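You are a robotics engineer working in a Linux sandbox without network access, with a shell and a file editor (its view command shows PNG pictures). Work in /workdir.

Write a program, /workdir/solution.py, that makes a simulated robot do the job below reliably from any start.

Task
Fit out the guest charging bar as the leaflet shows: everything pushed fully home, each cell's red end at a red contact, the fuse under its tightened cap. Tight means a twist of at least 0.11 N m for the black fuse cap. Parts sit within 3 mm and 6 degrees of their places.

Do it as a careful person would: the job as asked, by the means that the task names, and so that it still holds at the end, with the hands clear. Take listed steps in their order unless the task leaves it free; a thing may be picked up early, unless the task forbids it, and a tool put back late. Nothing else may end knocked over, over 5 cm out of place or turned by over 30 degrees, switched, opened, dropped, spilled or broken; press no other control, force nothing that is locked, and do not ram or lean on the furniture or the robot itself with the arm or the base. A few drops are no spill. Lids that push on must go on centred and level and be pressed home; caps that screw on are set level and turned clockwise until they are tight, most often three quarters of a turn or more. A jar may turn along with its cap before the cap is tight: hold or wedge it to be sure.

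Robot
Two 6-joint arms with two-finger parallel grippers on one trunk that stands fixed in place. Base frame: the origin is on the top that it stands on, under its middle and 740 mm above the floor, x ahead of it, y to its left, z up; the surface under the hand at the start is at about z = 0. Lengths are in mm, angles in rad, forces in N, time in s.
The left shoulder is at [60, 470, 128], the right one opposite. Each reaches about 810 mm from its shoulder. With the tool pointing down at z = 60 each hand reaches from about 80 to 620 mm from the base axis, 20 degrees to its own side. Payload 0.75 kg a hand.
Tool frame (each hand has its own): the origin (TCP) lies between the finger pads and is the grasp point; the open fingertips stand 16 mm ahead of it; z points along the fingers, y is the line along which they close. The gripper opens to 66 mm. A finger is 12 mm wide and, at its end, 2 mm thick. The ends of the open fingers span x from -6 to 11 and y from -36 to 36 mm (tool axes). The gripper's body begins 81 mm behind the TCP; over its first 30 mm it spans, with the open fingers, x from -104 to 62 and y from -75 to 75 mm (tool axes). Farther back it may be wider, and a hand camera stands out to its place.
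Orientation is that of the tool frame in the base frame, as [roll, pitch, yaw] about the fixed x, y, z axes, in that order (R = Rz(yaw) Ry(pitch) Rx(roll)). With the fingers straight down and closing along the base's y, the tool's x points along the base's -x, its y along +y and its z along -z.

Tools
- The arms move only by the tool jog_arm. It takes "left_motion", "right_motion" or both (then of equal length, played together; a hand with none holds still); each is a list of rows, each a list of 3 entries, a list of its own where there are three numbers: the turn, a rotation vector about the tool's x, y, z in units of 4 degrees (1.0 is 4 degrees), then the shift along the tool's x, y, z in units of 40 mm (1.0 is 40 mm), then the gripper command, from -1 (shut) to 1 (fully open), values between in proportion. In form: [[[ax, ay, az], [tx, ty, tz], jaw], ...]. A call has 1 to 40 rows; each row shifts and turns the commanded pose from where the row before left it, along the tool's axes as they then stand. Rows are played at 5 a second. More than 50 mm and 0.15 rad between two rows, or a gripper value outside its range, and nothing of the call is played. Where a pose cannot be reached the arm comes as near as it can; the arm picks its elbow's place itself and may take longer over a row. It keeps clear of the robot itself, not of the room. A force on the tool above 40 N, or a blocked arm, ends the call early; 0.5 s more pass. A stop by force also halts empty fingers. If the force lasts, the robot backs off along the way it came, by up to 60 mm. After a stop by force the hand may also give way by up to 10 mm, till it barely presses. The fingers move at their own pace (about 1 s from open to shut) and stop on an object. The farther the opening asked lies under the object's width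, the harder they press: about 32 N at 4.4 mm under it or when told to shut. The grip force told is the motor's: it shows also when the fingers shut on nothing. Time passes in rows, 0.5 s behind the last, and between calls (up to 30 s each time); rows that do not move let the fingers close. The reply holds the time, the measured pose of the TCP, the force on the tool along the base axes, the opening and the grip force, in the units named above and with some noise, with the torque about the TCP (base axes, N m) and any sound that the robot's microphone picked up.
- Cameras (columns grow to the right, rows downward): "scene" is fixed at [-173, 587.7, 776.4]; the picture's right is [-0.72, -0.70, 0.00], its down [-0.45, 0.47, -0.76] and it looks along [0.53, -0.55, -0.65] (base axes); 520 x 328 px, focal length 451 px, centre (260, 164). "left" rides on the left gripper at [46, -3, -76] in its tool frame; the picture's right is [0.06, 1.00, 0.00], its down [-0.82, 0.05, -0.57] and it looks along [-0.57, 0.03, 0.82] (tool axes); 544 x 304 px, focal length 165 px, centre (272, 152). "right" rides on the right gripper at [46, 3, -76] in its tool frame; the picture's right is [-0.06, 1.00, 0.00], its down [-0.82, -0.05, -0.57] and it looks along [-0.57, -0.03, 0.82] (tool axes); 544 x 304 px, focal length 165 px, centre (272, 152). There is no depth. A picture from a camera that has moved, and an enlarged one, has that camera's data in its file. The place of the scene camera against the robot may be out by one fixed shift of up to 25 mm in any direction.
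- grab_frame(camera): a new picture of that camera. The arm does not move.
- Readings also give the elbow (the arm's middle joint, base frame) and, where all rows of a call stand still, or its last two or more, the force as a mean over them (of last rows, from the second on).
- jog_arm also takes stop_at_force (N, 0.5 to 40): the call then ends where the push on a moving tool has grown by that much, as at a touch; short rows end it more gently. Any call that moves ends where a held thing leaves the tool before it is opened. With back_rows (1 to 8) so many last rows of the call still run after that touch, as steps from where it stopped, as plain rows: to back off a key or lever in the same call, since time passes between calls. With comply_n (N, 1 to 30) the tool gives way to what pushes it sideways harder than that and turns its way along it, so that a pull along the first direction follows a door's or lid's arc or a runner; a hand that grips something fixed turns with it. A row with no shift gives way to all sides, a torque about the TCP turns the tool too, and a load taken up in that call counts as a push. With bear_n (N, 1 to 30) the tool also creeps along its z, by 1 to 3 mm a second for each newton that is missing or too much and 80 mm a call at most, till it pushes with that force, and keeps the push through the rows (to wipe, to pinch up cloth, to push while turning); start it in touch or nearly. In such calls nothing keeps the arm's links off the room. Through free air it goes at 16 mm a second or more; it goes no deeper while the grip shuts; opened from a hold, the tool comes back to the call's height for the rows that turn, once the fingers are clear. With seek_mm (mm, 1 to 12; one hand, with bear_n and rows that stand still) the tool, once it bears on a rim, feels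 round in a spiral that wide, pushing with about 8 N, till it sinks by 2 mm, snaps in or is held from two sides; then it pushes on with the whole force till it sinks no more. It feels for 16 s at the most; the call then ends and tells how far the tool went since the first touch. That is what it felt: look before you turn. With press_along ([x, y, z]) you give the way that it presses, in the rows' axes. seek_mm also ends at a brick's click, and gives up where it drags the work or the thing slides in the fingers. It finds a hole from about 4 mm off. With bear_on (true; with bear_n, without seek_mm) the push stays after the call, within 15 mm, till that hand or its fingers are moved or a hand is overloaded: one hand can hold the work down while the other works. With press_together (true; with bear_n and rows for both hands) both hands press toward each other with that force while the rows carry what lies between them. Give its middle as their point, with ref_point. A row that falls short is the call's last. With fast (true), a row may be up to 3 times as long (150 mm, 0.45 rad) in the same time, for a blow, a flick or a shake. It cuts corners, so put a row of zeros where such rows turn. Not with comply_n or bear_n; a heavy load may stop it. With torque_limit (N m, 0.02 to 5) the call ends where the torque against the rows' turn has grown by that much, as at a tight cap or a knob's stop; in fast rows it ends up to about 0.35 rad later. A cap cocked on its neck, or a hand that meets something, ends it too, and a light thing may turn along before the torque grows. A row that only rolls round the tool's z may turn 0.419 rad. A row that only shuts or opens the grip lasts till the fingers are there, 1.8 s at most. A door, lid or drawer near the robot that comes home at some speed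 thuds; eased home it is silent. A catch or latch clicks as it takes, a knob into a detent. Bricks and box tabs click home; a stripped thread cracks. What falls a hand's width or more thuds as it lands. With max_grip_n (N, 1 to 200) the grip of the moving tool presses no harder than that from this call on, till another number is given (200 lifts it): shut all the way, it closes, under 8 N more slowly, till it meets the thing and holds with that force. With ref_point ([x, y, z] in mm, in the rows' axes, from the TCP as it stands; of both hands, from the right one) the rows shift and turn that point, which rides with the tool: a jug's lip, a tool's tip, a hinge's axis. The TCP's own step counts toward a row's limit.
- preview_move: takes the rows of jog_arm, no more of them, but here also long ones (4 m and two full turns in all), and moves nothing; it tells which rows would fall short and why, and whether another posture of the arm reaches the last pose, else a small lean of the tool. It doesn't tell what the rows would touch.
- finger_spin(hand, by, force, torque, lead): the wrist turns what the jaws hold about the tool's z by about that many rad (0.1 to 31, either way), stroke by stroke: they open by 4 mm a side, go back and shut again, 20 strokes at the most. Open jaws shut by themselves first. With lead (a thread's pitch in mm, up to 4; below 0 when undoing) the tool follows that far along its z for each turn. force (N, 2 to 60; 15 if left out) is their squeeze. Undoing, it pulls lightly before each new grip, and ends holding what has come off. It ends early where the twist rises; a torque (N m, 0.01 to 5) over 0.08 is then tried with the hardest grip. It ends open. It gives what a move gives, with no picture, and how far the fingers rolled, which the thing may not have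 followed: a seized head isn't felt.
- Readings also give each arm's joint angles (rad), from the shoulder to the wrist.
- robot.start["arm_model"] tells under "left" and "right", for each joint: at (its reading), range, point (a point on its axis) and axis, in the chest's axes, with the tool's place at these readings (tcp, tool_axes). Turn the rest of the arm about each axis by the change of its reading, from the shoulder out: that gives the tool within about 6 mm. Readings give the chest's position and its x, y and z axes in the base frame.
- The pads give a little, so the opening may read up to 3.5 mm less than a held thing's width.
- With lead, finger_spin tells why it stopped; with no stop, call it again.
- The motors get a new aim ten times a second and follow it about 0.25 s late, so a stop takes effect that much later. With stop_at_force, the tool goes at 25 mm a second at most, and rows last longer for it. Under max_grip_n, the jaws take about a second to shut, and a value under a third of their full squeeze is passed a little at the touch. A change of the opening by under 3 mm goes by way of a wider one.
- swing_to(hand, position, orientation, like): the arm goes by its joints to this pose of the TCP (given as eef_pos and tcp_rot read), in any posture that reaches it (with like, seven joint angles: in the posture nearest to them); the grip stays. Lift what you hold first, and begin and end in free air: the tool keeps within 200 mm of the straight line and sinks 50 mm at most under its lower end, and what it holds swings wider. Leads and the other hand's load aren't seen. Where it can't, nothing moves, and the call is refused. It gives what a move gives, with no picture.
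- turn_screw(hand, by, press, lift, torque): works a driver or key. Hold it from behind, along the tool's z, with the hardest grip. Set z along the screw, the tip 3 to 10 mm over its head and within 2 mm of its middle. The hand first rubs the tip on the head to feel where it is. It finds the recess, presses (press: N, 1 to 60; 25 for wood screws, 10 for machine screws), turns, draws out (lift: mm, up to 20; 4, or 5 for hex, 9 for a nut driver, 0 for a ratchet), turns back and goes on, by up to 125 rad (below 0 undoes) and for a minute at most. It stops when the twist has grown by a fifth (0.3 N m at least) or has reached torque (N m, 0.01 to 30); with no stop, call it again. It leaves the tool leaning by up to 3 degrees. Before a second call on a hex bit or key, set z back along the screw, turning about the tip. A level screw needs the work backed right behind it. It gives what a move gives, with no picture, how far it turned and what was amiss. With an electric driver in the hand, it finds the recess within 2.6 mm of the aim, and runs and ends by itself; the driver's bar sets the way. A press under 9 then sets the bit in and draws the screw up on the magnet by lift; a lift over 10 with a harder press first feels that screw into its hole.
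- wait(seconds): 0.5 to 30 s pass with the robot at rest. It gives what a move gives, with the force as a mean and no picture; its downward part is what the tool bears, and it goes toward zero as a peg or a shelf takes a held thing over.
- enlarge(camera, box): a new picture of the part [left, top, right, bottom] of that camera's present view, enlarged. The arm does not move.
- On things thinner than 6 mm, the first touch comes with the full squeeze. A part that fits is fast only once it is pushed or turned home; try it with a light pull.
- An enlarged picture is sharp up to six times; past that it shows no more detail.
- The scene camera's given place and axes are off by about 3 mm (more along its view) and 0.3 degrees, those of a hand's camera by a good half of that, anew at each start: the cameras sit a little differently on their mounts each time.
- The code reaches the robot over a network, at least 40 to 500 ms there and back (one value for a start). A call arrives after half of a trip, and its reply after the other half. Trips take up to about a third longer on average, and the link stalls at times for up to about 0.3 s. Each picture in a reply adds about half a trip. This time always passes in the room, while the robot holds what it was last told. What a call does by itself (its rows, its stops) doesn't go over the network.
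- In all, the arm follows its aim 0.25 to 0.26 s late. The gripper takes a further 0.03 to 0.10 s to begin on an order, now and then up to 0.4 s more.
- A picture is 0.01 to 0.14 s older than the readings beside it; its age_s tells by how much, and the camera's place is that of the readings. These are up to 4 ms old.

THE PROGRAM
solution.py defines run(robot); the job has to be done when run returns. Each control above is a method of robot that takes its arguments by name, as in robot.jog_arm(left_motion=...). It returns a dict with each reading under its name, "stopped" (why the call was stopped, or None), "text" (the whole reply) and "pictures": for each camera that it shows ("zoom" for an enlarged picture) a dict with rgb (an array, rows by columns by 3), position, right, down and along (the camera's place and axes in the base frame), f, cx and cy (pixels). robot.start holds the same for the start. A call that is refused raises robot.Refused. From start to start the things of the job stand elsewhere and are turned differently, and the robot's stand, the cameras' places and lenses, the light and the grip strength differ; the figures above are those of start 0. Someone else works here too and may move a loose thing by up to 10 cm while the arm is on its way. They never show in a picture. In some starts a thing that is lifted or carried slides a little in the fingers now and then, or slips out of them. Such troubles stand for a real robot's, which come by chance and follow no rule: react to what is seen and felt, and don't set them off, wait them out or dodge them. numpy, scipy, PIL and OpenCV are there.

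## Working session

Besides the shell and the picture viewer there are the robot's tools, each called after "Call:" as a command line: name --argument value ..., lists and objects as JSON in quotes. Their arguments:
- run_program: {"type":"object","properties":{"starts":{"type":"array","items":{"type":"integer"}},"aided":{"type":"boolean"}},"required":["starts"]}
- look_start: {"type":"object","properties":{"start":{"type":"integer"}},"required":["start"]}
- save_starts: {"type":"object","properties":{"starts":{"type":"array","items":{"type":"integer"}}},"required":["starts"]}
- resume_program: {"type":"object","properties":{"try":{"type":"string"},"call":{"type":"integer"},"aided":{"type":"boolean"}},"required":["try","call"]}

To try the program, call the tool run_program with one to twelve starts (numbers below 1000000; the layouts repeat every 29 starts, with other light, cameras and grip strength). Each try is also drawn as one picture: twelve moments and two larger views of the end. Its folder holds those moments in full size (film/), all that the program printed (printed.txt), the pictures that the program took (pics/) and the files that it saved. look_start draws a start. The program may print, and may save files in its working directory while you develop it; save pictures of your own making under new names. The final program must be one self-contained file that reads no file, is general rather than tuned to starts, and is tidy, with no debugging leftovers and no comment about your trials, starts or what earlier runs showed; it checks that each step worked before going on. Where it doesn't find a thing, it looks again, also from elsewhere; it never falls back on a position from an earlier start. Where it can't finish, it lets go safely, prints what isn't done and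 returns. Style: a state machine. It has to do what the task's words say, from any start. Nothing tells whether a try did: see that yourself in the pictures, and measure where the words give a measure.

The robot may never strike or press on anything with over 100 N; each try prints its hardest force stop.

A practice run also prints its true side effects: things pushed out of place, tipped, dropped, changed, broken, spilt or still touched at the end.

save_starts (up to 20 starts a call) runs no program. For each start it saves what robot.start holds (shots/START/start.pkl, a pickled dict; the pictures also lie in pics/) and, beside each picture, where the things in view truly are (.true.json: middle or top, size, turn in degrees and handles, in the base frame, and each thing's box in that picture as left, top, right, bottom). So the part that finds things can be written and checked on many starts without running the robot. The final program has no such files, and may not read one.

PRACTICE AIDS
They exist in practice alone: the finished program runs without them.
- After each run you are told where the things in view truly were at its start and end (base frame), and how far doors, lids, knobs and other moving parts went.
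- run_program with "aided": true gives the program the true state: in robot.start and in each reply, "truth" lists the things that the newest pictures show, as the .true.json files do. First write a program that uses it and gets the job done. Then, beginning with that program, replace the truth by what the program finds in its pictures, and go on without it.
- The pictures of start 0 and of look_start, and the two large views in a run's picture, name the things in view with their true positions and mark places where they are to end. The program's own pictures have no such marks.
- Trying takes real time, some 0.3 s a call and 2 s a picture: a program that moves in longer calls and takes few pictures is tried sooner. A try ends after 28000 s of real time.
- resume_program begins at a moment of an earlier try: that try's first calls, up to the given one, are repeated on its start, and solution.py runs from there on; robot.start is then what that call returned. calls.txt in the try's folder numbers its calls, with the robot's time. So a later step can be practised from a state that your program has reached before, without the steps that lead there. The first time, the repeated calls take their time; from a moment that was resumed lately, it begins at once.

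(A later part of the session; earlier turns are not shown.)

View /workdir/start0/pics/000_scene.png

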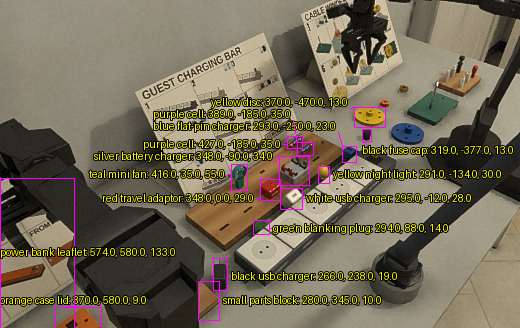

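```bash
cd /workdir; cat tab.py; cat tab.txt | cut -c1-260; ls runs shots | head -80
```

```text
import json,pickle,collections
T=collections.defaultdict(dict)
for s in range(29):
  for c in ('scene','left','right'):
    th=json.load(open(f'shots/{s}/pics/000_{c}.true.json'))['things']
    n=collections.Counter()
    for t in th:
        T[t['name']+str(n[t['name']])][s]=t; n[t['name']]+=1
for k,v in T.items():
    if any(w in k for w in ('orange','power','disc','thumb','circuit','yellow fuse')): continue
    print('==',k,next(iter(v.values()))['size'], set(kk for t in v.values() for kk in t))
    print('; '.join(f"{s}:{int(t['centre'][0])},{int(t['centre'][1])},{int(t['centre'][2])} y{int(t['yaw'])}"+(f" T{t['tilt']}" if t['tilt'] else '') for s,t in v.items()))
0 [-173.   587.7  776.4] [ 0.5283 -0.5453 -0.6508] 450.6 (328, 520, 3) [395.9, 469.7, 224.8] [362.4, -359.1, 229.3] [0.1, 0.0, 127.9] 165.0 165.0
1 [  46.6 -233.2  995.4] [ 0.2972  0.2098 -0.9315] 450.6 (328, 520, 3) [275.8, 92.0, 283.7] [329.3, -130.5, 227.5] [0.0, 0.1, 128.0] 165.0 165.0
2 [ 35.3 485.7 815.8] [ 0.2893 -0.6058 -0.7411] 450.6 (328, 520, 3) [344.2, 86.2, 226.7] [299.1, -190.6, 298.0] [0.1, -0.1, 128.0] 165.0 165.0
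3 [-147.  -335.2  836.2] [ 0.4289  0.4242 -0.7975] 450.6 (328, 520, 3) [346.4, 234.9, 250.8] [337.3, -108.6, 227.1] [-0.0, -0.1, 128.0] 165.0 165.0
4 [-169.8  539.8  590.8] [ 0.5188 -0.6626 -0.5402] 450.6 (328, 520, 3) [350.7, 49.7, 225.5] [340.0, -243.4, 228.7] [-0.2, -0.0, 127.9] 165.0 165.0
5 [ -56.2 1006.5  779. ] [ 0.2924 -0.768  -0.5698] 450.6 (328, 520, 3) [336.2, 112.8, 227.6] [317.7, -155.2, 228.6] [-0.1, -0.2, 128.0] 165.0 165.0
6 [135.5 135.8 985.2] [ 0.2246 -0.1185 -0.9672] 444.7 (328, 520, 3) [319.1, 153.9, 257.3] [328.9, -131.4, 226.9] [-0.1, -0.1, 128.0] 165.0 165.0
7 [  -72.3 -1232.6   430.5] [ 0.4136  0.8816 -0.2276] 450.6 (328, 520, 3) [290.0, 5.9, 225.7] [326.4, -336.8, 298.4] [-0.0, 0.0, 128.0] 165.0 165.0
8 [-178.4  271.2  834.3] [ 0.4982 -0.4095 -0.7643] 450.6 (328, 520, 3) [351.8, 44.6, 226.0] [296.6, -294.9, 353.7] [0.1, -0.1, 128.0] 165.0 165.0
9 [  70.  -818.   597.1] [ 0.2341  0.81   -0.5376] 450.6 (328, 520, 3) [352.2, 41.7, 225.3] [418.9, -367.1, 247.8] [0.1, -0.0, 127.7] 165.0 165.0
10 [-152.   456.9  651.9] [ 0.57   -0.5554 -0.6055] 450.6 (328, 520, 3) [348.1, 66.7, 225.8] [309.6, -171.6, 268.1] [0.0, 0.1, 128.1] 165.0 165.0
11 [-124.2  472.   762.6] [ 0.4352 -0.5352 -0.724 ] 441.0 (328, 520, 3) [321.2, 150.4, 254.0] [313.5, -164.3, 227.8] [-0.2, 0.1, 127.8] 165.0 165.0
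12 [-511.7  965.1 1107.4] [ 0.4799 -0.6113 -0.6293] 450.6 (328, 520, 3) [339.3, 102.0, 226.4] [363.9, -206.6, 228.3] [0.1, 0.3, 128.0] 165.0 165.0
13 [   5.3 -513.9  882.2] [ 0.3999  0.4579 -0.794 ] 450.6 (328, 520, 3) [344.8, 82.1, 226.4] [374.9, -267.4, 227.8] [0.0, 0.1, 128.2] 165.0 165.0
14 [-164.2 -440.   824.7] [ 0.4788  0.4414 -0.7589] 450.6 (328, 520, 3) [276.1, 90.0, 277.4] [331.4, -255.6, 265.5] [0.0, 0.1, 127.9] 165.0 165.0
15 [ -77.3 -457.9  778.8] [ 0.4644  0.5251 -0.7132] 399.1 (328, 520, 3) [320.8, 150.2, 228.4] [344.4, -83.8, 226.3] [-0.1, 0.1, 128.0] 165.0 165.0
16 [-163.6 -451.5  701.5] [ 0.5342  0.4906 -0.6884] 450.6 (328, 520, 3) [288.4, 34.7, 265.3] [367.2, -201.3, 228.3] [-0.0, -0.0, 127.9] 165.0 165.0
17 [-453.4  746.3 1329.6] [ 0.4966 -0.4436 -0.7461] 450.6 (328, 520, 3) [317.5, 158.1, 277.1] [329.4, -130.1, 227.0] [-0.0, -0.0, 127.9] 165.0 165.0
18 [ -56.8  504.2 1165. ] [ 0.304  -0.4684 -0.8296] 450.6 (328, 520, 3) [353.5, 34.5, 223.0] [358.9, -216.1, 228.5] [-0.1, -0.1, 128.1] 165.0 165.0
19 [132.4  30.7 991.5] [ 0.2175 -0.0755 -0.9731] 430.2 (328, 520, 3) [352.4, 34.2, 225.9] [327.2, -260.8, 294.1] [-0.0, -0.1, 128.0] 165.0 165.0
20 [ 102.6  103.7 1000.1] [ 0.2115  0.0212 -0.9772] 439.4 (328, 520, 3) [346.2, 235.0, 228.2] [281.8, -67.3, 260.9] [-0.2, 0.2, 127.9] 165.0 165.0
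21 [ 59.9 132.4 990.9] [ 0.284  -0.077  -0.9557] 428.4 (328, 520, 3) [317.2, 157.7, 227.5] [349.5, -58.8, 247.0] [-0.3, -0.1, 128.1] 165.0 165.0
22 [135.5 -89.9 980.9] [ 0.2026  0.2266 -0.9527] 402.3 (328, 520, 3) [313.2, 166.3, 282.2] [341.2, -95.1, 226.4] [0.2, 0.2, 128.0] 165.0 165.0
23 [-245.5  552.7 1064.6] [ 0.4378 -0.4789 -0.7609] 450.6 (328, 520, 3) [289.5, 22.5, 225.4] [269.8, -229.3, 319.1] [-0.1, 0.1, 127.9] 165.0 165.0
24 [-243.4  548.7 1103.5] [ 0.4389 -0.4544 -0.7752] 450.6 (328, 520, 3) [348.7, 63.7, 226.3] [319.0, -271.2, 251.1] [0.0, -0.0, 127.8] 165.0 165.0
25 [155.6 663.7 683.9] [ 0.1513 -0.7195 -0.6778] 450.6 (328, 520, 3) [338.3, 107.2, 270.1] [334.3, -117.3, 251.4] [0.0, -0.1, 127.9] 165.0 165.0
26 [-211.9 -466.2  581.8] [ 0.6461  0.5737 -0.5033] 450.6 (328, 520, 3) [276.7, 87.9, 278.5] [336.4, -111.3, 227.6] [0.1, 0.2, 127.8] 165.0 165.0
27 [102.1 810.9 641.6] [ 0.204  -0.7656 -0.6101] 450.6 (328, 520, 3) [312.1, 169.2, 264.6] [346.0, -76.6, 225.9] [0.1, 0.0, 128.0] 165.0 165.0
28 [-361.9  721.5  769.1] [ 0.5581 -0.6499 -0.5159] 450.6 (328, 520, 3) [350.1, 57.7, 225.1] [349.7, -230.1, 257.7] [-0.1, 0.1, 128.0] 165.0 165.0
== ceramic fuse
   0 centre=[378.0, -245.0, 20.0] size=[6.0, 6.0, 32.0] yaw=90.0 tilt=0 foot_top_z=[4.0, 36.0]
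   2 centre=[378.0, -245.0, 20.0] size=[6.0, 6.0, 32.0] yaw=90.0 tilt=0 foot_top_z=[4.0, 36.0]
   3 centre=[393.0, -164.0, 20.0] size=[6.0, 6.0, 32.0] yaw=90.0 tilt=0 foot_top_z=[4.0, 36.0]
   4 centre=[378.0, -245.0, 20.0] size=[6.0, 6.0, 32.0] yaw=90.0 tilt=0 foot_top_z=[4.0, 36.0]
   6 centre=[428.0, -195.0, 20.0] size=[6.0, 6.0, 32.0] yaw=90.0 tilt=0 foot_top_z=[4.0, 36.0]
   8 centre=[378.0, -295.0, 20.0] size=[6.0, 6.0, 32.0] yaw=90.0 tilt=0 foot_top_z=[4.0, 36.0]
   9 centre=[378.0, -245.0, 20.0] size=[6.0, 6.0, 32.0] yaw=90.0 tilt=0 foot_top_z=[4.0, 36.0]
   10 centre=[428.0, -245.0, 20.0] size=[6.0, 6.0, 32.0] yaw=90.0 tilt=0 foot_top_z=[4.0, 36.0]
   11 centre=[378.0, -195.0, 20.0] size=[6.0, 6.0, 32.0] yaw=90.0 tilt=0 foot_top_z=[4.0, 36.0]
   12 centre=[378.0, -245.0, 20.0] size=[6.0, 6.0, 32.0] yaw=90.0 tilt=0 foot_top_z=[4.0, 36.0]
   13 centre=[428.0, -295.0, 20.0] size=[6.0, 6.0, 32.0] yaw=89.0 tilt=0 foot_top_z=[4.0, 36.0]
   17 centre=[428.0, -195.0, 20.0] size=[6.0, 6.0, 32.0] yaw=90.0 tilt=0 foot_top_z=[4.0, 36.0]
   18 centre=[428.0, -295.0, 20.0] size=[6.0, 6.0, 32.0] yaw=90.0 tilt=0 foot_top_z=[4.0, 36.0]
   19 centre=[428.0, -245.0, 20.0] size=[6.0, 6.0, 32.0] yaw=90.0 tilt=0 foot_top_z=[4.0, 36.0]
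   20 centre=[428.0, -95.0, 20.0] size=[6.0, 6.0, 32.0] yaw=90.0 tilt=0 foot_top_z=[4.0, 36.0]
   21 centre=[428.0, -195.0, 20.0] size=[6.0, 6.0, 32.0] yaw=90.0 tilt=0 foot_top_z=[4.0, 36.0]
   23 centre=[378.0, -245.0, 20.0] size=[6.0, 6.0, 32.0] yaw=90.0 tilt=0 foot_top_z=[4.0, 36.0]
   24 centre=[378.0, -245.0, 20.0] size=[6.0, 6.0, 32.0] yaw=90.0 tilt=0 foot_top_z=[4.0, 36.0]
   25 centre=[415.0, -193.0, 20.0] size=[6.0, 6.0, 32.0] yaw=89.0 tilt=0 foot_top_z=[4.0, 36.0]
   28 centre=[428.0, -295.0, 20.0] size=[6.0, 6.0, 32.0] yaw=90.0 tilt=0 foot_top_z=[4.0, 36.0]
== white usb charger
   0 centre=[295.0, -12.0, 28.0] size=[38.0, 26.0, 59.0] yaw=90.0 tilt=28 foot_top_z=[-4.0, 60.0]
   1 centre=[314.0, 283.0, 13.0] size=[38.0, 26.0, 59.0] yaw=179.0 tilt=90 foot_top_z=[0.0, 26.0]
   2 centre=[348.0, 150.0, 35.0] size=[38.0, 26.0, 59.0] yaw=90.0 tilt=0 foot_top_z=[5.0, 64.0]
   3 centre=[442.0, 312.0, 13.0] size=[38.0, 26.0, 59.0] yaw=-77.0 tilt=90 foot_top_z=[0.0, 26.0]
   4 centre=[332.0, 225.0, 13.0] size=[38.0, 26.0, 59.0] yaw=-17.0 tilt=90 foot_top_z=[0.0, 26.0]
   5 centre=[349.0, 320.0, 13.0] size=[38.0, 26.0, 59.0] yaw=-146.0 tilt=90 foot_top_z=[0.0, 26.0]
   6 centre=[384.0, 283.0, 13.0] size=[38.0, 26.0, 59.0] yaw=-81.0 tilt=90 foot_top_z=[0.0, 26.0]
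   7 centre=[398.0, 100.0, 35.0] size=[38.0, 26.0, 59.0] yaw=90.0 tilt=0 foot_top_z=[5.0, 64.0]
   8 centre=[348.0, 100.0, 35.0] size=[38.0, 26.0, 59.0] yaw=90.0 tilt=0 foot_top_z=[5.0, 64.0]
   9 centre=[330.0, 232.0, 13.0] size=[38.0, 26.0, 59.0] yaw=101.0 tilt=90 foot_top_z=[0.0, 26.0]
   10 centre=[356.0, 228.0, 13.0] size=[38.0, 26.0, 59.0] yaw=-110.0 tilt=90 foot_top_z=[0.0, 26.0]
   11 centre=[389.0, 292.0, 13.0] size=[38.0, 26.0, 59.0] yaw=-87.0 tilt=90 foot_top_z=[0.0, 26.0]
   12 centre=[386.0, 235.0, 13.0] size=[38.0, 26.0, 59.0] yaw=-95.0 tilt=90 foot_top_z=[0.0, 26.0]
   13 centre=[574.0, 153.0, 13.0] size=[38.0, 26.0, 59.0] yaw=-48.0 tilt=90 foot_top_z=[0.0, 26.0]
   14 centre=[295.0, 40.0, 28.0] size=[38.0, 26.0, 59.0] yaw=90.0 tilt=28 foot_top_z=[-4.0, 60.0]
   15 centre=[347.0, 59.0, 32.0] size=[38.0, 26.0, 59.0] yaw=-67.0 tilt=14 foot_top_z=[-2.0, 65.0]
   16 centre=[398.0, 200.0, 35.0] size=[38.0, 26.0, 59.0] yaw=90.0 tilt=0 foot_top_z=[5.0, 64.0]
   17 centre=[525.0, 231.0, 13.0] size=[38.0, 26.0, 59.0] yaw=16.0 tilt=90 foot_top_z=[0.0, 26.0]
   18 centre=[431.0, 214.0, 13.0] size=[38.0, 26.0, 59.0] yaw=-156.0 tilt=90 foot_top_z=[0.0, 26.0]
   19 centre=[432.0, 250.0, 13.0] size=[38.0, 26.0, 59.0] yaw=-177.0 tilt=90 foot_top_z=[0.0, 26.0]
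   20 centre=[456.0, 380.0, 13.0] size=[38.0, 26.0, 59.0] yaw=131.0 tilt=90 foot_top_z=[0.0, 26.0]
   21 centre=[345.0, 164.0, 28.0] size=[38.0, 26.0, 59.0] yaw=-90.0 tilt=28 foot_top_z=[-4.0, 60.0]
   22 centre=[345.0, 225.0, 28.0] size=[38.0, 26.0, 59.0] yaw=90.0 tilt=28 foot_top_z=[-4.0, 60.0]
   23 centre=[272.0, 226.0, 13.0] size=[38.0, 26.0, 59.0] yaw=69.0 tilt=90 foot_top_z=[0.0, 26.0]
   24 centre=[496.0, 236.0, 13.0] size=[38.0, 26.0, 59.0] yaw=-168.0 tilt=90 foot_top_z=[0.0, 26.0]
   25 centre=[396.0, 202.0, 35.0] size=[38.0, 26.0, 59.0] yaw=89.0 tilt=0 foot_top_z=[5.0, 64.0]
   26 centre=[448.0, 331.0, 13.0] size=[38.0, 26.0, 59.0] yaw=18.0 tilt=90 foot_top_z=[0.0, 26.0]
   27 centre=[464.0, 381.0, 13.0] size=[38.0, 26.0, 59.0] yaw=59.0 tilt=90 foot_top_z=[0.0, 26.0]
   28 centre=[458.0, 176.0, 13.0] size=[38.0, 26.0, 59.0] yaw=64.0 tilt=90 foot_top_z=[0.0, 26.0]
== black usb charger
   0 centre=[266.0, 238.0, 19.0] size=[38.0, 26.0, 59.0] yaw=64.0 tilt=90 foot_top_z=[0.0, 38.0]
   1 centre=[295.0, 153.0, 28.0] size=[38.0, 26.0, 59.0] yaw=-90.0 tilt=28 foot_top_z=[-4.0, 60.0]
   2 centre=[403.0, 236.0, 13.0] size=[38.0, 26.0, 59.0] yaw=-15.0 tilt=90 foot_top_z=[0.0, 26.0]
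   3 centre=[299.0, 189.0, 20.0] size=[38.0, 26.0, 59.0] yaw=-92.0 tilt=49 foot_top_z=[-9.0, 50.0]
   4 centre=[348.0, 75.0, 35.0] size=[38.0, 26.0, 59.0] yaw=90.0 tilt=0 foot_top_z=[5.0, 64.0]
   5 centre=[469.0, 344.0, 13.0] size=[38.0, 26.0, 59.0] yaw=31.0 tilt=90 foot_top_z=[0.0, 26.0]
   6 centre=[347.0, 28.0, 31.0] size=[38.0, 26.0, 59.0] yaw=-111.0 tilt=15 foot_top_z=[-2.0, 65.0]
   7 centre=[344.0, -210.0, 25.0] size=[38.0, 26.0, 59.0] yaw=90.0 tilt=36 foot_top_z=[-7.0, 56.0]
   8 centre=[297.0, 194.0, 13.0] size=[38.0, 26.0, 59.0] yaw=-2.0 tilt=90 foot_top_z=[0.0, 26.0]
   9 centre=[465.0, 221.0, 13.0] size=[38.0, 26.0, 59.0] yaw=-110.0 tilt=90 foot_top_z=[0.0, 26.0]
   10 centre=[349.0, 117.0, 34.0] size=[38.0, 26.0, 59.0] yaw=27.0 tilt=1 foot_top_z=[5.0, 64.0]
   11 centre=[348.0, 125.0, 35.0] size=[38.0, 26.0, 59.0] yaw=90.0 tilt=0 foot_top_z=[5.0, 64.0]
   12 centre=[198.0, 229.0, 13.0] size=[38.0, 26.0, 59.0] yaw=-162.0 tilt=90 foot_top_z=[0.0, 26.0]
   13 centre=[346.0, -13.0, 27.0] size=[38.0, 26.0, 59.0] yaw=90.0 tilt=29 foot_top_z=[-6.0, 59.0]
   14 centre=[299.0, 114.0, 34.0] size=[38.0, 26.0, 59.0] yaw=44.0 tilt=4 foot_top_z=[3.0, 65.0]
   15 centre=[398.0, 125.0, 35.0] size=[38.0, 26.0, 59.0] yaw=90.0 tilt=0 foot_top_z=[5.0, 64.0]
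   16 centre=[406.0, 296.0, 13.0] size=[38.0, 26.0, 59.0] yaw=156.0 tilt=90 foot_top_z=[0.0, 26.0]
   17 centre=[347.0, 86.0, 34.0] size=[38.0, 26.0, 59.0] yaw=8.0 tilt=3 foot_top_z=[3.0, 64.0]
   18 centre=[344.0, 136.0, 25.0] size=[38.0, 26.0, 59.0] yaw=-90.0 tilt=36 foot_top_z=[-7.0, 56.0]
   19 centre=[549.0, 205.0, 13.0] size=[38.0, 26.0, 59.0] yaw=58.0 tilt=90 foot_top_z=[0.0, 26.0]
   20 centre=[348.0, 289.0, 29.0] size=[38.0, 26.0, 59.0] yaw=90.0 tilt=11 foot_top_z=[-2.0, 61.0]
   21 centre=[548.0, 247.0, 13.0] size=[38.0, 26.0, 59.0] yaw=-89.0 tilt=90 foot_top_z=[0.0, 26.0]
   22 centre=[518.0, 145.0, 21.0] size=[38.0, 26.0, 59.0] yaw=-90.0 tilt=46 foot_top_z=[-8.0, 51.0]
   23 centre=[433.0, 253.0, 13.0] size=[38.0, 26.0, 59.0] yaw=-77.0 tilt=90 foot_top_z=[0.0, 26.0]
   24 centre=[298.0, 95.0, 32.0] size=[38.0, 26.0, 59.0] yaw=120.0 tilt=10 foot_top_z=[0.0, 65.0]
   25 centre=[394.0, 127.0, 35.0] size=[38.0, 26.0, 59.0] yaw=89.0 tilt=0 foot_top_z=[5.0, 64.0]
   26 centre=[346.0, 282.0, 29.0] size=[38.0, 26.0, 59.0] yaw=95.0 tilt=7 foot_top_z=[-1.0, 60.0]
   27 centre=[435.0, 310.0, 13.0] size=[38.0, 26.0, 59.0] yaw=-110.0 tilt=90 foot_top_z=[0.0, 26.0]
   28 centre=[345.0, 90.0, 28.0] size=[38.0, 26.0, 59.0] yaw=90.0 tilt=28 foot_top_z=[-4.0, 60.0]
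== red travel adaptor
   0 centre=[348.0, 0.0, 29.0] size=[38.0, 36.0, 47.0] yaw=90.0 tilt=0 foot_top_z=[5.0, 52.0]
   1 centre=[348.0, 50.0, 29.0] size=[38.0, 36.0, 47.0] yaw=90.0 tilt=0 foot_top_z=[5.0, 52.0]
   2 centre=[302.0, 14.0, 28.0] size=[38.0, 36.0, 47.0] yaw=-123.0 tilt=2 foot_top_z=[4.0, 53.0]
   3 centre=[362.0, 81.0, 29.0] size=[38.0, 36.0, 47.0] yaw=90.0 tilt=0 foot_top_z=[5.0, 52.0]
   4 centre=[348.0, 0.0, 29.0] size=[38.0, 36.0, 47.0] yaw=90.0 tilt=0 foot_top_z=[5.0, 52.0]
   5 centre=[414.0, 80.0, 29.0] size=[38.0, 36.0, 47.0] yaw=89.0 tilt=0 foot_top_z=[5.0, 52.0]
   6 centre=[458.0, 282.0, 18.0] size=[38.0, 36.0, 47.0] yaw=-7.0 tilt=90 foot_top_z=[0.0, 36.0]
   7 centre=[350.0, -55.0, 25.0] size=[38.0, 36.0, 47.0] yaw=-90.0 tilt=22 foot_top_z=[-4.0, 53.0]
   8 centre=[348.0, -50.0, 29.0] size=[38.0, 36.0, 47.0] yaw=90.0 tilt=0 foot_top_z=[5.0, 52.0]
   9 centre=[348.0, 0.0, 29.0] size=[38.0, 36.0, 47.0] yaw=90.0 tilt=0 foot_top_z=[5.0, 52.0]
   10 centre=[398.0, 0.0, 29.0] size=[38.0, 36.0, 47.0] yaw=90.0 tilt=0 foot_top_z=[5.0, 52.0]
   11 centre=[348.0, 50.0, 29.0] size=[38.0, 36.0, 47.0] yaw=90.0 tilt=0 foot_top_z=[5.0, 52.0]
   12 centre=[348.0, 0.0, 29.0] size=[38.0, 36.0, 47.0] yaw=90.0 tilt=0 foot_top_z=[5.0, 52.0]
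   13 centre=[402.0, 175.0, 24.0] size=[38.0, 36.0, 47.0] yaw=98.0 tilt=0 foot_top_z=[0.0, 47.0]
   14 centre=[348.0, 0.0, 29.0] size=[38.0, 36.0, 47.0] yaw=90.0 tilt=0 foot_top_z=[5.0, 52.0]
   15 centre=[480.0, 267.0, 24.0] size=[38.0, 36.0, 47.0] yaw=-160.0 tilt=0 foot_top_z=[0.0, 47.0]
   16 centre=[398.0, 50.0, 29.0] size=[38.0, 36.0, 47.0] yaw=90.0 tilt=0 foot_top_z=[5.0, 52.0]
   17 centre=[461.0, 278.0, 24.0] size=[38.0, 36.0, 47.0] yaw=-11.0 tilt=0 foot_top_z=[0.0, 47.0]
   18 centre=[351.0, 32.0, 27.0] size=[38.0, 36.0, 47.0] yaw=-109.0 tilt=8 foot_top_z=[1.0, 54.0]
   19 centre=[398.0, 0.0, 29.0] size=[38.0, 36.0, 47.0] yaw=90.0 tilt=0 foot_top_z=[5.0, 52.0]
   20 centre=[398.0, 150.0, 29.0] size=[38.0, 36.0, 47.0] yaw=90.0 tilt=0 foot_top_z=[5.0, 52.0]
   21 centre=[428.0, 314.0, 24.0] size=[38.0, 36.0, 47.0] yaw=171.0 tilt=0 foot_top_z=[0.0, 47.0]
   22 centre=[398.0, 100.0, 29.0] size=[38.0, 36.0, 47.0] yaw=90.0 tilt=0 foot_top_z=[5.0, 52.0]
   23 centre=[348.0, 0.0, 29.0] size=[38.0, 36.0, 47.0] yaw=90.0 tilt=0 foot_top_z=[5.0, 52.0]
   24 centre=[348.0, 0.0, 29.0] size=[38.0, 36.0, 47.0] yaw=90.0 tilt=0 foot_top_z=[5.0, 52.0]
< truncated lines 149-371 >
...308.0, 13.0] size=[24.0, 24.0, 26.0] yaw=177.0 tilt=0 foot_top_z=[0.0, 26.0]
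   11 centre=[395.0, -248.0, 13.0] size=[24.0, 24.0, 26.0] yaw=-5.0 tilt=0 foot_top_z=[0.0, 26.0]
   12 centre=[397.0, -301.0, 13.0] size=[24.0, 24.0, 26.0] yaw=173.0 tilt=0 foot_top_z=[0.0, 26.0]
   14 centre=[334.0, -314.0, 13.0] size=[24.0, 24.0, 26.0] yaw=-34.0 tilt=0 foot_top_z=[0.0, 26.0]
   15 centre=[353.0, -326.0, 13.0] size=[24.0, 24.0, 26.0] yaw=16.0 tilt=0 foot_top_z=[0.0, 26.0]
   16 centre=[287.0, -328.0, 13.0] size=[24.0, 24.0, 26.0] yaw=39.0 tilt=0 foot_top_z=[0.0, 26.0]
   17 centre=[447.0, -273.0, 13.0] size=[24.0, 24.0, 26.0] yaw=39.0 tilt=0 foot_top_z=[0.0, 26.0]
   18 centre=[376.0, -415.0, 13.0] size=[24.0, 24.0, 26.0] yaw=-11.0 tilt=0 foot_top_z=[0.0, 26.0]
   19 centre=[410.0, -375.0, 13.0] size=[24.0, 24.0, 26.0] yaw=-75.0 tilt=0 foot_top_z=[0.0, 26.0]
   20 centre=[443.0, -181.0, 13.0] size=[24.0, 24.0, 26.0] yaw=74.0 tilt=0 foot_top_z=[0.0, 26.0]
   21 centre=[331.0, -319.0, 13.0] size=[24.0, 24.0, 26.0] yaw=-65.0 tilt=0 foot_top_z=[0.0, 26.0]
   22 centre=[462.0, -223.0, 13.0] size=[24.0, 24.0, 26.0] yaw=142.0 tilt=0 foot_top_z=[0.0, 26.0]
   23 centre=[162.0, -311.0, 13.0] size=[24.0, 24.0, 26.0] yaw=35.0 tilt=0 foot_top_z=[0.0, 26.0]
   24 centre=[266.0, -361.0, 13.0] size=[24.0, 24.0, 26.0] yaw=144.0 tilt=0 foot_top_z=[0.0, 26.0]
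   25 centre=[314.0, -286.0, 13.0] size=[24.0, 24.0, 26.0] yaw=-35.0 tilt=0 foot_top_z=[0.0, 26.0]
   26 centre=[412.0, -256.0, 13.0] size=[24.0, 24.0, 26.0] yaw=-26.0 tilt=0 foot_top_z=[0.0, 26.0]
   27 centre=[581.0, -216.0, 13.0] size=[24.0, 24.0, 26.0] yaw=69.0 tilt=0 foot_top_z=[0.0, 26.0]
   28 centre=[498.0, -384.0, 13.0] size=[24.0, 24.0, 26.0] yaw=20.0 tilt=0 foot_top_z=[0.0, 26.0]
== orange case lid
   0 centre=[370.0, 580.0, 9.0] size=[218.0, 60.0, 17.0] yaw=-90.0 tilt=0 foot_top_z=[0.0, 17.0]
== power bank leaflet
   0 centre=[574.0, 580.0, 133.0] size=[420.0, 193.0, 265.0] yaw=-90.0 tilt=0 foot_top_z=[0.0, 265.0]
== yellow disc
   0 centre=[370.0, -470.0, 13.0] size=[92.0, 92.0, 25.0] yaw=-70.0 tilt=0 foot_top_z=[0.0, 25.0]
   1 centre=[370.0, -420.0, 13.0] size=[92.0, 92.0, 25.0] yaw=-70.0 tilt=0 foot_top_z=[0.0, 25.0]
   4 centre=[370.0, -470.0, 13.0] size=[92.0, 92.0, 25.0] yaw=-70.0 tilt=0 foot_top_z=[0.0, 25.0]
   5 centre=[420.0, -370.0, 13.0] size=[92.0, 92.0, 25.0] yaw=-70.0 tilt=0 foot_top_z=[0.0, 25.0]
   7 centre=[420.0, -520.0, 13.0] size=[92.0, 92.0, 25.0] yaw=-70.0 tilt=0 foot_top_z=[0.0, 25.0]
   9 centre=[370.0, -470.0, 13.0] size=[92.0, 92.0, 25.0] yaw=-70.0 tilt=0 foot_top_z=[0.0, 25.0]
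   14 centre=[370.0, -470.0, 13.0] size=[92.0, 92.0, 25.0] yaw=-70.0 tilt=0 foot_top_z=[0.0, 25.0]
   16 centre=[420.0, -420.0, 13.0] size=[92.0, 92.0, 25.0] yaw=-70.0 tilt=0 foot_top_z=[0.0, 25.0]
   24 centre=[370.0, -470.0, 13.0] size=[92.0, 92.0, 25.0] yaw=-70.0 tilt=0 foot_top_z=[0.0, 25.0]
   26 centre=[420.0, -370.0, 13.0] size=[92.0, 92.0, 25.0] yaw=-70.0 tilt=0 foot_top_z=[0.0, 25.0]
   27 centre=[420.0, -370.0, 13.0] size=[92.0, 92.0, 25.0] yaw=-70.0 tilt=0 foot_top_z=[0.0, 25.0]
== small parts block
   0 centre=[280.0, 345.0, 10.0] size=[132.0, 110.0, 20.0] yaw=-90.0 tilt=0 foot_top_z=[0.0, 20.0]
   13 centre=[330.0, 295.0, 10.0] size=[132.0, 110.0, 20.0] yaw=-90.0 tilt=0 foot_top_z=[0.0, 20.0]
   15 centre=[330.0, 395.0, 10.0] size=[132.0, 110.0, 20.0] yaw=-90.0 tilt=0 foot_top_z=[0.0, 20.0]
   28 centre=[330.0, 295.0, 10.0] size=[132.0, 110.0, 20.0] yaw=-90.0 tilt=0 foot_top_z=[0.0, 20.0]
== plug block
   1 centre=[378.0, 10.0, 18.0] size=[450.0, 136.0, 35.0] yaw=-90.0 tilt=0 foot_top_z=[0.0, 35.0]
   2 centre=[378.0, -40.0, 18.0] size=[450.0, 136.0, 35.0] yaw=-90.0 tilt=0 foot_top_z=[0.0, 35.0]
   3 centre=[392.0, 41.0, 18.0] size=[450.0, 136.0, 35.0] yaw=-90.0 tilt=0 foot_top_z=[0.0, 35.0]
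   4 centre=[378.0, -40.0, 18.0] size=[450.0, 136.0, 35.0] yaw=-90.0 tilt=0 foot_top_z=[0.0, 35.0]
   5 centre=[443.0, 40.0, 18.0] size=[450.0, 136.0, 35.0] yaw=-91.0 tilt=0 foot_top_z=[0.0, 35.0]
   6 centre=[428.0, 10.0, 18.0] size=[450.0, 136.0, 35.0] yaw=-90.0 tilt=0 foot_top_z=[0.0, 35.0]
   7 centre=[428.0, -90.0, 18.0] size=[450.0, 136.0, 35.0] yaw=-90.0 tilt=0 foot_top_z=[0.0, 35.0]
   8 centre=[378.0, -90.0, 18.0] size=[450.0, 136.0, 35.0] yaw=-90.0 tilt=0 foot_top_z=[0.0, 35.0]
   9 centre=[378.0, -40.0, 18.0] size=[450.0, 136.0, 35.0] yaw=-90.0 tilt=0 foot_top_z=[0.0, 35.0]
   10 centre=[428.0, -40.0, 18.0] size=[450.0, 136.0, 35.0] yaw=-90.0 tilt=0 foot_top_z=[0.0, 35.0]
   11 centre=[378.0, 10.0, 18.0] size=[450.0, 136.0, 35.0] yaw=-90.0 tilt=0 foot_top_z=[0.0, 35.0]
   12 centre=[378.0, -40.0, 18.0] size=[450.0, 136.0, 35.0] yaw=-90.0 tilt=0 foot_top_z=[0.0, 35.0]
   13 centre=[430.0, -90.0, 18.0] size=[450.0, 136.0, 35.0] yaw=-91.0 tilt=0 foot_top_z=[0.0, 35.0]
   14 centre=[378.0, -40.0, 18.0] size=[450.0, 136.0, 35.0] yaw=-90.0 tilt=0 foot_top_z=[0.0, 35.0]
   15 centre=[428.0, 10.0, 18.0] size=[450.0, 136.0, 35.0] yaw=-90.0 tilt=0 foot_top_z=[0.0, 35.0]
   16 centre=[428.0, 10.0, 18.0] size=[450.0, 136.0, 35.0] yaw=-90.0 tilt=0 foot_top_z=[0.0, 35.0]
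   17 centre=[428.0, 10.0, 18.0] size=[450.0, 136.0, 35.0] yaw=-90.0 tilt=0 foot_top_z=[0.0, 35.0]
   18 centre=[428.0, -90.0, 18.0] size=[450.0, 136.0, 35.0] yaw=-90.0 tilt=0 foot_top_z=[0.0, 35.0]
   19 centre=[428.0, -40.0, 18.0] size=[450.0, 136.0, 35.0] yaw=-90.0 tilt=0 foot_top_z=[0.0, 35.0]
   20 centre=[428.0, 110.0, 18.0] size=[450.0, 136.0, 35.0] yaw=-90.0 tilt=0 foot_top_z=[0.0, 35.0]
   21 centre=[428.0, 10.0, 18.0] size=[450.0, 136.0, 35.0] yaw=-90.0 tilt=0 foot_top_z=[0.0, 35.0]
   22 centre=[428.0, 60.0, 18.0] size=[450.0, 136.0, 35.0] yaw=-90.0 tilt=0 foot_top_z=[0.0, 35.0]
   23 centre=[378.0, -40.0, 18.0] size=[450.0, 136.0, 35.0] yaw=-90.0 tilt=0 foot_top_z=[0.0, 35.0]
   24 centre=[378.0, -40.0, 18.0] size=[450.0, 136.0, 35.0] yaw=-90.0 tilt=0 foot_top_z=[0.0, 35.0]
   25 centre=[421.0, 12.0, 18.0] size=[450.0, 136.0, 35.0] yaw=-91.0 tilt=0 foot_top_z=[0.0, 35.0]
   26 centre=[428.0, 60.0, 18.0] size=[450.0, 136.0, 35.0] yaw=-90.0 tilt=0 foot_top_z=[0.0, 35.0]
   27 centre=[428.0, 60.0, 18.0] size=[450.0, 136.0, 35.0] yaw=-90.0 tilt=0 foot_top_z=[0.0, 35.0]
   28 centre=[428.0, -90.0, 18.0] size=[450.0, 136.0, 35.0] yaw=-90.0 tilt=0 foot_top_z=[0.0, 35.0]
== charging bar leaflet
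   1 centre=[578.0, -19.0, 133.0] size=[420.0, 193.0, 265.0] yaw=-89.0 tilt=0 foot_top_z=[0.0, 265.0]
   2 centre=[566.0, -57.0, 133.0] size=[420.0, 193.0, 265.0] yaw=-91.0 tilt=0 foot_top_z=[0.0, 265.0]
   3 centre=[578.0, 11.0, 133.0] size=[420.0, 193.0, 265.0] yaw=-91.0 tilt=0 foot_top_z=[0.0, 265.0]
   4 centre=[579.0, -60.0, 133.0] size=[420.0, 193.0, 265.0] yaw=-90.0 tilt=0 foot_top_z=[0.0, 265.0]
   5 centre=[630.0, 45.0, 133.0] size=[420.0, 193.0, 265.0] yaw=-89.0 tilt=0 foot_top_z=[0.0, 265.0]
   6 centre=[616.0, -4.0, 133.0] size=[420.0, 193.0, 265.0] yaw=-92.0 tilt=0 foot_top_z=[0.0, 265.0]
   8 centre=[574.0, -141.0, 133.0] size=[420.0, 193.0, 265.0] yaw=-88.0 tilt=0 foot_top_z=[0.0, 265.0]
   9 centre=[581.0, -74.0, 133.0] size=[420.0, 193.0, 265.0] yaw=-90.0 tilt=0 foot_top_z=[0.0, 265.0]
   10 centre=[617.0, -48.0, 133.0] size=[420.0, 193.0, 265.0] yaw=-88.0 tilt=0 foot_top_z=[0.0, 265.0]
   11 centre=[563.0, 30.0, 133.0] size=[420.0, 193.0, 265.0] yaw=-90.0 tilt=0 foot_top_z=[0.0, 265.0]
   12 centre=[567.0, -57.0, 133.0] size=[420.0, 193.0, 265.0] yaw=-92.0 tilt=0 foot_top_z=[0.0, 265.0]
   15 centre=[619.0, -77.0, 133.0] size=[420.0, 193.0, 265.0] yaw=-88.0 tilt=0 foot_top_z=[0.0, 265.0]
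   16 centre=[629.0, -10.0, 133.0] size=[420.0, 193.0, 265.0] yaw=-90.0 tilt=0 foot_top_z=[0.0, 265.0]
   17 centre=[629.0, -10.0, 133.0] size=[420.0, 193.0, 265.0] yaw=-90.0 tilt=0 foot_top_z=[0.0, 265.0]
   18 centre=[610.0, -128.0, 133.0] size=[420.0, 193.0, 265.0] yaw=-90.0 tilt=0 foot_top_z=[0.0, 265.0]
   19 centre=[623.0, -66.0, 133.0] size=[420.0, 193.0, 265.0] yaw=-88.0 tilt=0 foot_top_z=[0.0, 265.0]
   20 centre=[616.0, 90.0, 133.0] size=[420.0, 193.0, 265.0] yaw=-91.0 tilt=0 foot_top_z=[0.0, 265.0]
   21 centre=[629.0, -10.0, 133.0] size=[420.0, 193.0, 265.0] yaw=-90.0 tilt=0 foot_top_z=[0.0, 265.0]
   22 centre=[629.0, 40.0, 133.0] size=[420.0, 193.0, 265.0] yaw=-90.0 tilt=0 foot_top_z=[0.0, 265.0]
   23 centre=[579.0, -60.0, 133.0] size=[420.0, 193.0, 265.0] yaw=-90.0 tilt=0 foot_top_z=[0.0, 265.0]
   24 centre=[579.0, -60.0, 133.0] size=[420.0, 193.0, 265.0] yaw=-90.0 tilt=0 foot_top_z=[0.0, 265.0]
   25 centre=[623.0, -11.0, 133.0] size=[420.0, 193.0, 265.0] yaw=-92.0 tilt=0 foot_top_z=[0.0, 265.0]
   26 centre=[628.0, 9.0, 133.0] size=[420.0, 193.0, 265.0] yaw=-90.0 tilt=0 foot_top_z=[0.0, 265.0]
   27 centre=[623.0, 55.0, 133.0] size=[420.0, 193.0, 265.0] yaw=-91.0 tilt=0 foot_top_z=[0.0, 265.0]
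== thumb screw
   1 centre=[268.0, 363.0, 19.0] size=[20.0, 20.0, 24.0] yaw=90.0 tilt=0 foot_top_z=[7.0, 31.0]
   1 centre=[312.0, 363.0, 19.0] size=[20.0, 20.0, 24.0] yaw=90.0 tilt=0 foot_top_z=[7.0, 31.0]
   2 centre=[312.0, 313.0, 19.0] size=[20.0, 20.0, 24.0] yaw=90.0 tilt=0 foot_top_z=[7.0, 31.0]
   2 centre=[268.0, 313.0, 19.0] size=[20.0, 20.0, 24.0] yaw=90.0 tilt=0 foot_top_z=[7.0, 31.0]
   3 centre=[312.0, 413.0, 19.0] size=[20.0, 20.0, 24.0] yaw=90.0 tilt=0 foot_top_z=[7.0, 31.0]
   3 centre=[268.0, 413.0, 19.0] size=[20.0, 20.0, 24.0] yaw=90.0 tilt=0 foot_top_z=[7.0, 31.0]
   4 centre=[312.0, 313.0, 19.0] size=[20.0, 20.0, 24.0] yaw=90.0 tilt=0 foot_top_z=[7.0, 31.0]
   5 centre=[318.0, 413.0, 19.0] size=[20.0, 20.0, 24.0] yaw=90.0 tilt=0 foot_top_z=[7.0, 31.0]
   6 centre=[318.0, 363.0, 19.0] size=[20.0, 20.0, 24.0] yaw=90.0 tilt=0 foot_top_z=[7.0, 31.0]
   6 centre=[362.0, 363.0, 19.0] size=[20.0, 20.0, 24.0] yaw=90.0 tilt=0 foot_top_z=[7.0, 31.0]
   7 centre=[318.0, 263.0, 19.0] size=[20.0, 20.0, 24.0] yaw=90.0 tilt=0 foot_top_z=[7.0, 31.0]
   7 centre=[362.0, 263.0, 19.0] size=[20.0, 20.0, 24.0] yaw=90.0 tilt=0 foot_top_z=[7.0, 31.0]
   8 centre=[312.0, 263.0, 19.0] size=[20.0, 20.0, 24.0] yaw=90.0 tilt=0 foot_top_z=[7.0, 31.0]
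   8 centre=[268.0, 263.0, 19.0] size=[20.0, 20.0, 24.0] yaw=90.0 tilt=0 foot_top_z=[7.0, 31.0]
   10 centre=[362.0, 313.0, 19.0] size=[20.0, 20.0, 24.0] yaw=90.0 tilt=0 foot_top_z=[7.0, 31.0]
   10 centre=[318.0, 313.0, 19.0] size=[20.0, 20.0, 24.0] yaw=90.0 tilt=0 foot_top_z=[7.0, 31.0]
   11 centre=[312.0, 363.0, 19.0] size=[20.0, 20.0, 24.0] yaw=90.0 tilt=0 foot_top_z=[7.0, 31.0]
   11 centre=[268.0, 363.0, 19.0] size=[20.0, 20.0, 24.0] yaw=90.0 tilt=0 foot_top_z=[7.0, 31.0]
   12 centre=[312.0, 313.0, 19.0] size=[20.0, 20.0, 24.0] yaw=90.0 tilt=0 foot_top_z=[7.0, 31.0]
   12 centre=[268.0, 313.0, 19.0] size=[20.0, 20.0, 24.0] yaw=90.0 tilt=0 foot_top_z=[7.0, 31.0]
   13 centre=[362.0, 263.0, 19.0] size=[20.0, 20.0, 24.0] yaw=90.0 tilt=0 foot_top_z=[7.0, 31.0]
   13 centre=[318.0, 263.0, 19.0] size=[20.0, 20.0, 24.0] yaw=90.0 tilt=0 foot_top_z=[7.0, 31.0]
   14 centre=[268.0, 313.0, 19.0] size=[20.0, 20.0, 24.0] yaw=90.0 tilt=0 foot_top_z=[7.0, 31.0]
   14 centre=[312.0, 313.0, 19.0] size=[20.0, 20.0, 24.0] yaw=90.0 tilt=0 foot_top_z=[7.0, 31.0]
   15 centre=[318.0, 363.0, 19.0] size=[20.0, 20.0, 24.0] yaw=90.0 tilt=0 foot_top_z=[7.0, 31.0]
   15 centre=[362.0, 363.0, 19.0] size=[20.0, 20.0, 24.0] yaw=90.0 tilt=0 foot_top_z=[7.0, 31.0]
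   17 centre=[318.0, 363.0, 19.0] size=[20.0, 20.0, 24.0] yaw=90.0 tilt=0 foot_top_z=[7.0, 31.0]
   17 centre=[362.0, 363.0, 19.0] size=[20.0, 20.0, 24.0] yaw=90.0 tilt=0 foot_top_z=[7.0, 31.0]
   18 centre=[362.0, 263.0, 19.0] size=[20.0, 20.0, 24.0] yaw=90.0 tilt=0 foot_top_z=[7.0, 31.0]
   18 centre=[318.0, 263.0, 19.0] size=[20.0, 20.0, 24.0] yaw=90.0 tilt=0 foot_top_z=[7.0, 31.0]
   19 centre=[362.0, 313.0, 19.0] size=[20.0, 20.0, 24.0] yaw=90.0 tilt=0 foot_top_z=[7.0, 31.0]
   19 centre=[318.0, 313.0, 19.0] size=[20.0, 20.0, 24.0] yaw=90.0 tilt=0 foot_top_z=[7.0, 31.0]
   20 centre=[362.0, 463.0, 19.0] size=[20.0, 20.0, 24.0] yaw=90.0 tilt=0 foot_top_z=[7.0, 31.0]
   20 centre=[318.0, 463.0, 19.0] size=[20.0, 20.0, 24.0] yaw=90.0 tilt=0 foot_top_z=[7.0, 31.0]
   21 centre=[318.0, 363.0, 19.0] size=[20.0, 20.0, 24.0] yaw=90.0 tilt=0 foot_top_z=[7.0, 31.0]
   21 centre=[362.0, 363.0, 19.0] size=[20.0, 20.0, 24.0] yaw=90.0 tilt=0 foot_top_z=[7.0, 31.0]
   22 centre=[318.0, 413.0, 19.0] size=[20.0, 20.0, 24.0] yaw=90.0 tilt=0 foot_top_z=[7.0, 31.0]
   22 centre=[362.0, 413.0, 19.0] size=[20.0, 20.0, 24.0] yaw=90.0 tilt=0 foot_top_z=[7.0, 31.0]
   23 centre=[312.0, 313.0, 19.0] size=[20.0, 20.0, 24.0] yaw=90.0 tilt=0 foot_top_z=[7.0, 31.0]
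   23 centre=[268.0, 313.0, 19.0] size=[20.0, 20.0, 24.0] yaw=90.0 tilt=0 foot_top_z=[7.0, 31.0]
   25 centre=[318.0, 363.0, 19.0] size=[20.0, 20.0, 24.0] yaw=90.0 tilt=0 foot_top_z=[7.0, 31.0]
   25 centre=[362.0, 363.0, 19.0] size=[20.0, 20.0, 24.0] yaw=90.0 tilt=0 foot_top_z=[7.0, 31.0]
   26 centre=[318.0, 413.0, 19.0] size=[20.0, 20.0, 24.0] yaw=90.0 tilt=0 foot_top_z=[7.0, 31.0]
   27 centre=[318.0, 413.0, 19.0] size=[20.0, 20.0, 24.0] yaw=90.0 tilt=0 foot_top_z=[7.0, 31.0]
   27 centre=[362.0, 413.0, 19.0] size=[20.0, 20.0, 24.0] yaw=90.0 tilt=0 foot_top_z=[7.0, 31.0]
   28 centre=[362.0, 263.0, 19.0] size=[20.0, 20.0, 24.0] yaw=90.0 tilt=0 foot_top_z=[7.0, 31.0]
   28 centre=[318.0, 263.0, 19.0] size=[20.0, 20.0, 24.0] yaw=90.0 tilt=0 foot_top_z=[7.0, 31.0]
== blue disc
   5 centre=[290.0, -370.0, 16.0] size=[92.0, 92.0, 32.0] yaw=-70.0 tilt=0 foot_top_z=[0.0, 32.0]
   7 centre=[290.0, -520.0, 16.0] size=[92.0, 92.0, 32.0] yaw=-70.0 tilt=0 foot_top_z=[0.0, 32.0]
   14 centre=[240.0, -470.0, 16.0] size=[92.0, 92.0, 32.0] yaw=-70.0 tilt=0 foot_top_z=[0.0, 32.0]
   16 centre=[290.0, -420.0, 16.0] size=[92.0, 92.0, 32.0] yaw=-70.0 tilt=0 foot_top_z=[0.0, 32.0]
   22 centre=[290.0, -370.0, 16.0] size=[92.0, 92.0, 32.0] yaw=-70.0 tilt=0 foot_top_z=[0.0, 32.0]
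   24 centre=[240.0, -470.0, 16.0] size=[92.0, 92.0, 32.0] yaw=-70.0 tilt=0 foot_top_z=[0.0, 32.0]
   26 centre=[290.0, -370.0, 16.0] size=[92.0, 92.0, 32.0] yaw=-70.0 tilt=0 foot_top_z=[0.0, 32.0]
   27 centre=[290.0, -370.0, 16.0] size=[92.0, 92.0, 32.0] yaw=-70.0 tilt=0 foot_top_z=[0.0, 32.0]
== circuit board
   6 centre=[316.0, 409.0, 24.0] size=[28.0, 42.0, 25.0] yaw=-90.0 tilt=0 foot_top_z=[12.0, 37.0]
== orange bearing ring
   9 centre=[375.0, -565.0, 6.0] size=[28.0, 27.0, 12.0] yaw=90.0 tilt=0 foot_top_z=[0.0, 12.0]
   16 centre=[425.0, -515.0, 6.0] size=[28.0, 27.0, 12.0] yaw=90.0 tilt=0 foot_top_z=[0.0, 12.0]
== yellow fuse
   13 centre=[366.0, 309.0, 23.0] size=[19.0, 5.0, 18.0] yaw=-90.0 tilt=0 foot_top_z=[14.0, 32.0]
runs:
002_start1
004_start1
005_start0
005_start2
005_start3
005_start4
006_start22
006_start25
006_start6
007_start16
007_start19
008_start25
008_start44
009_start25
009_start44
009_start70
010_start25
011_start112
011_start141
011_start25
011_start54
011_start83
012_start170
012_start83
013_start170
013_start83

shots:
0
1
10
11
12
13
14
15
16
17
18
19
2
20
21
22
23
24
25
26
27
28
3
4
5
6
7
8
9
```

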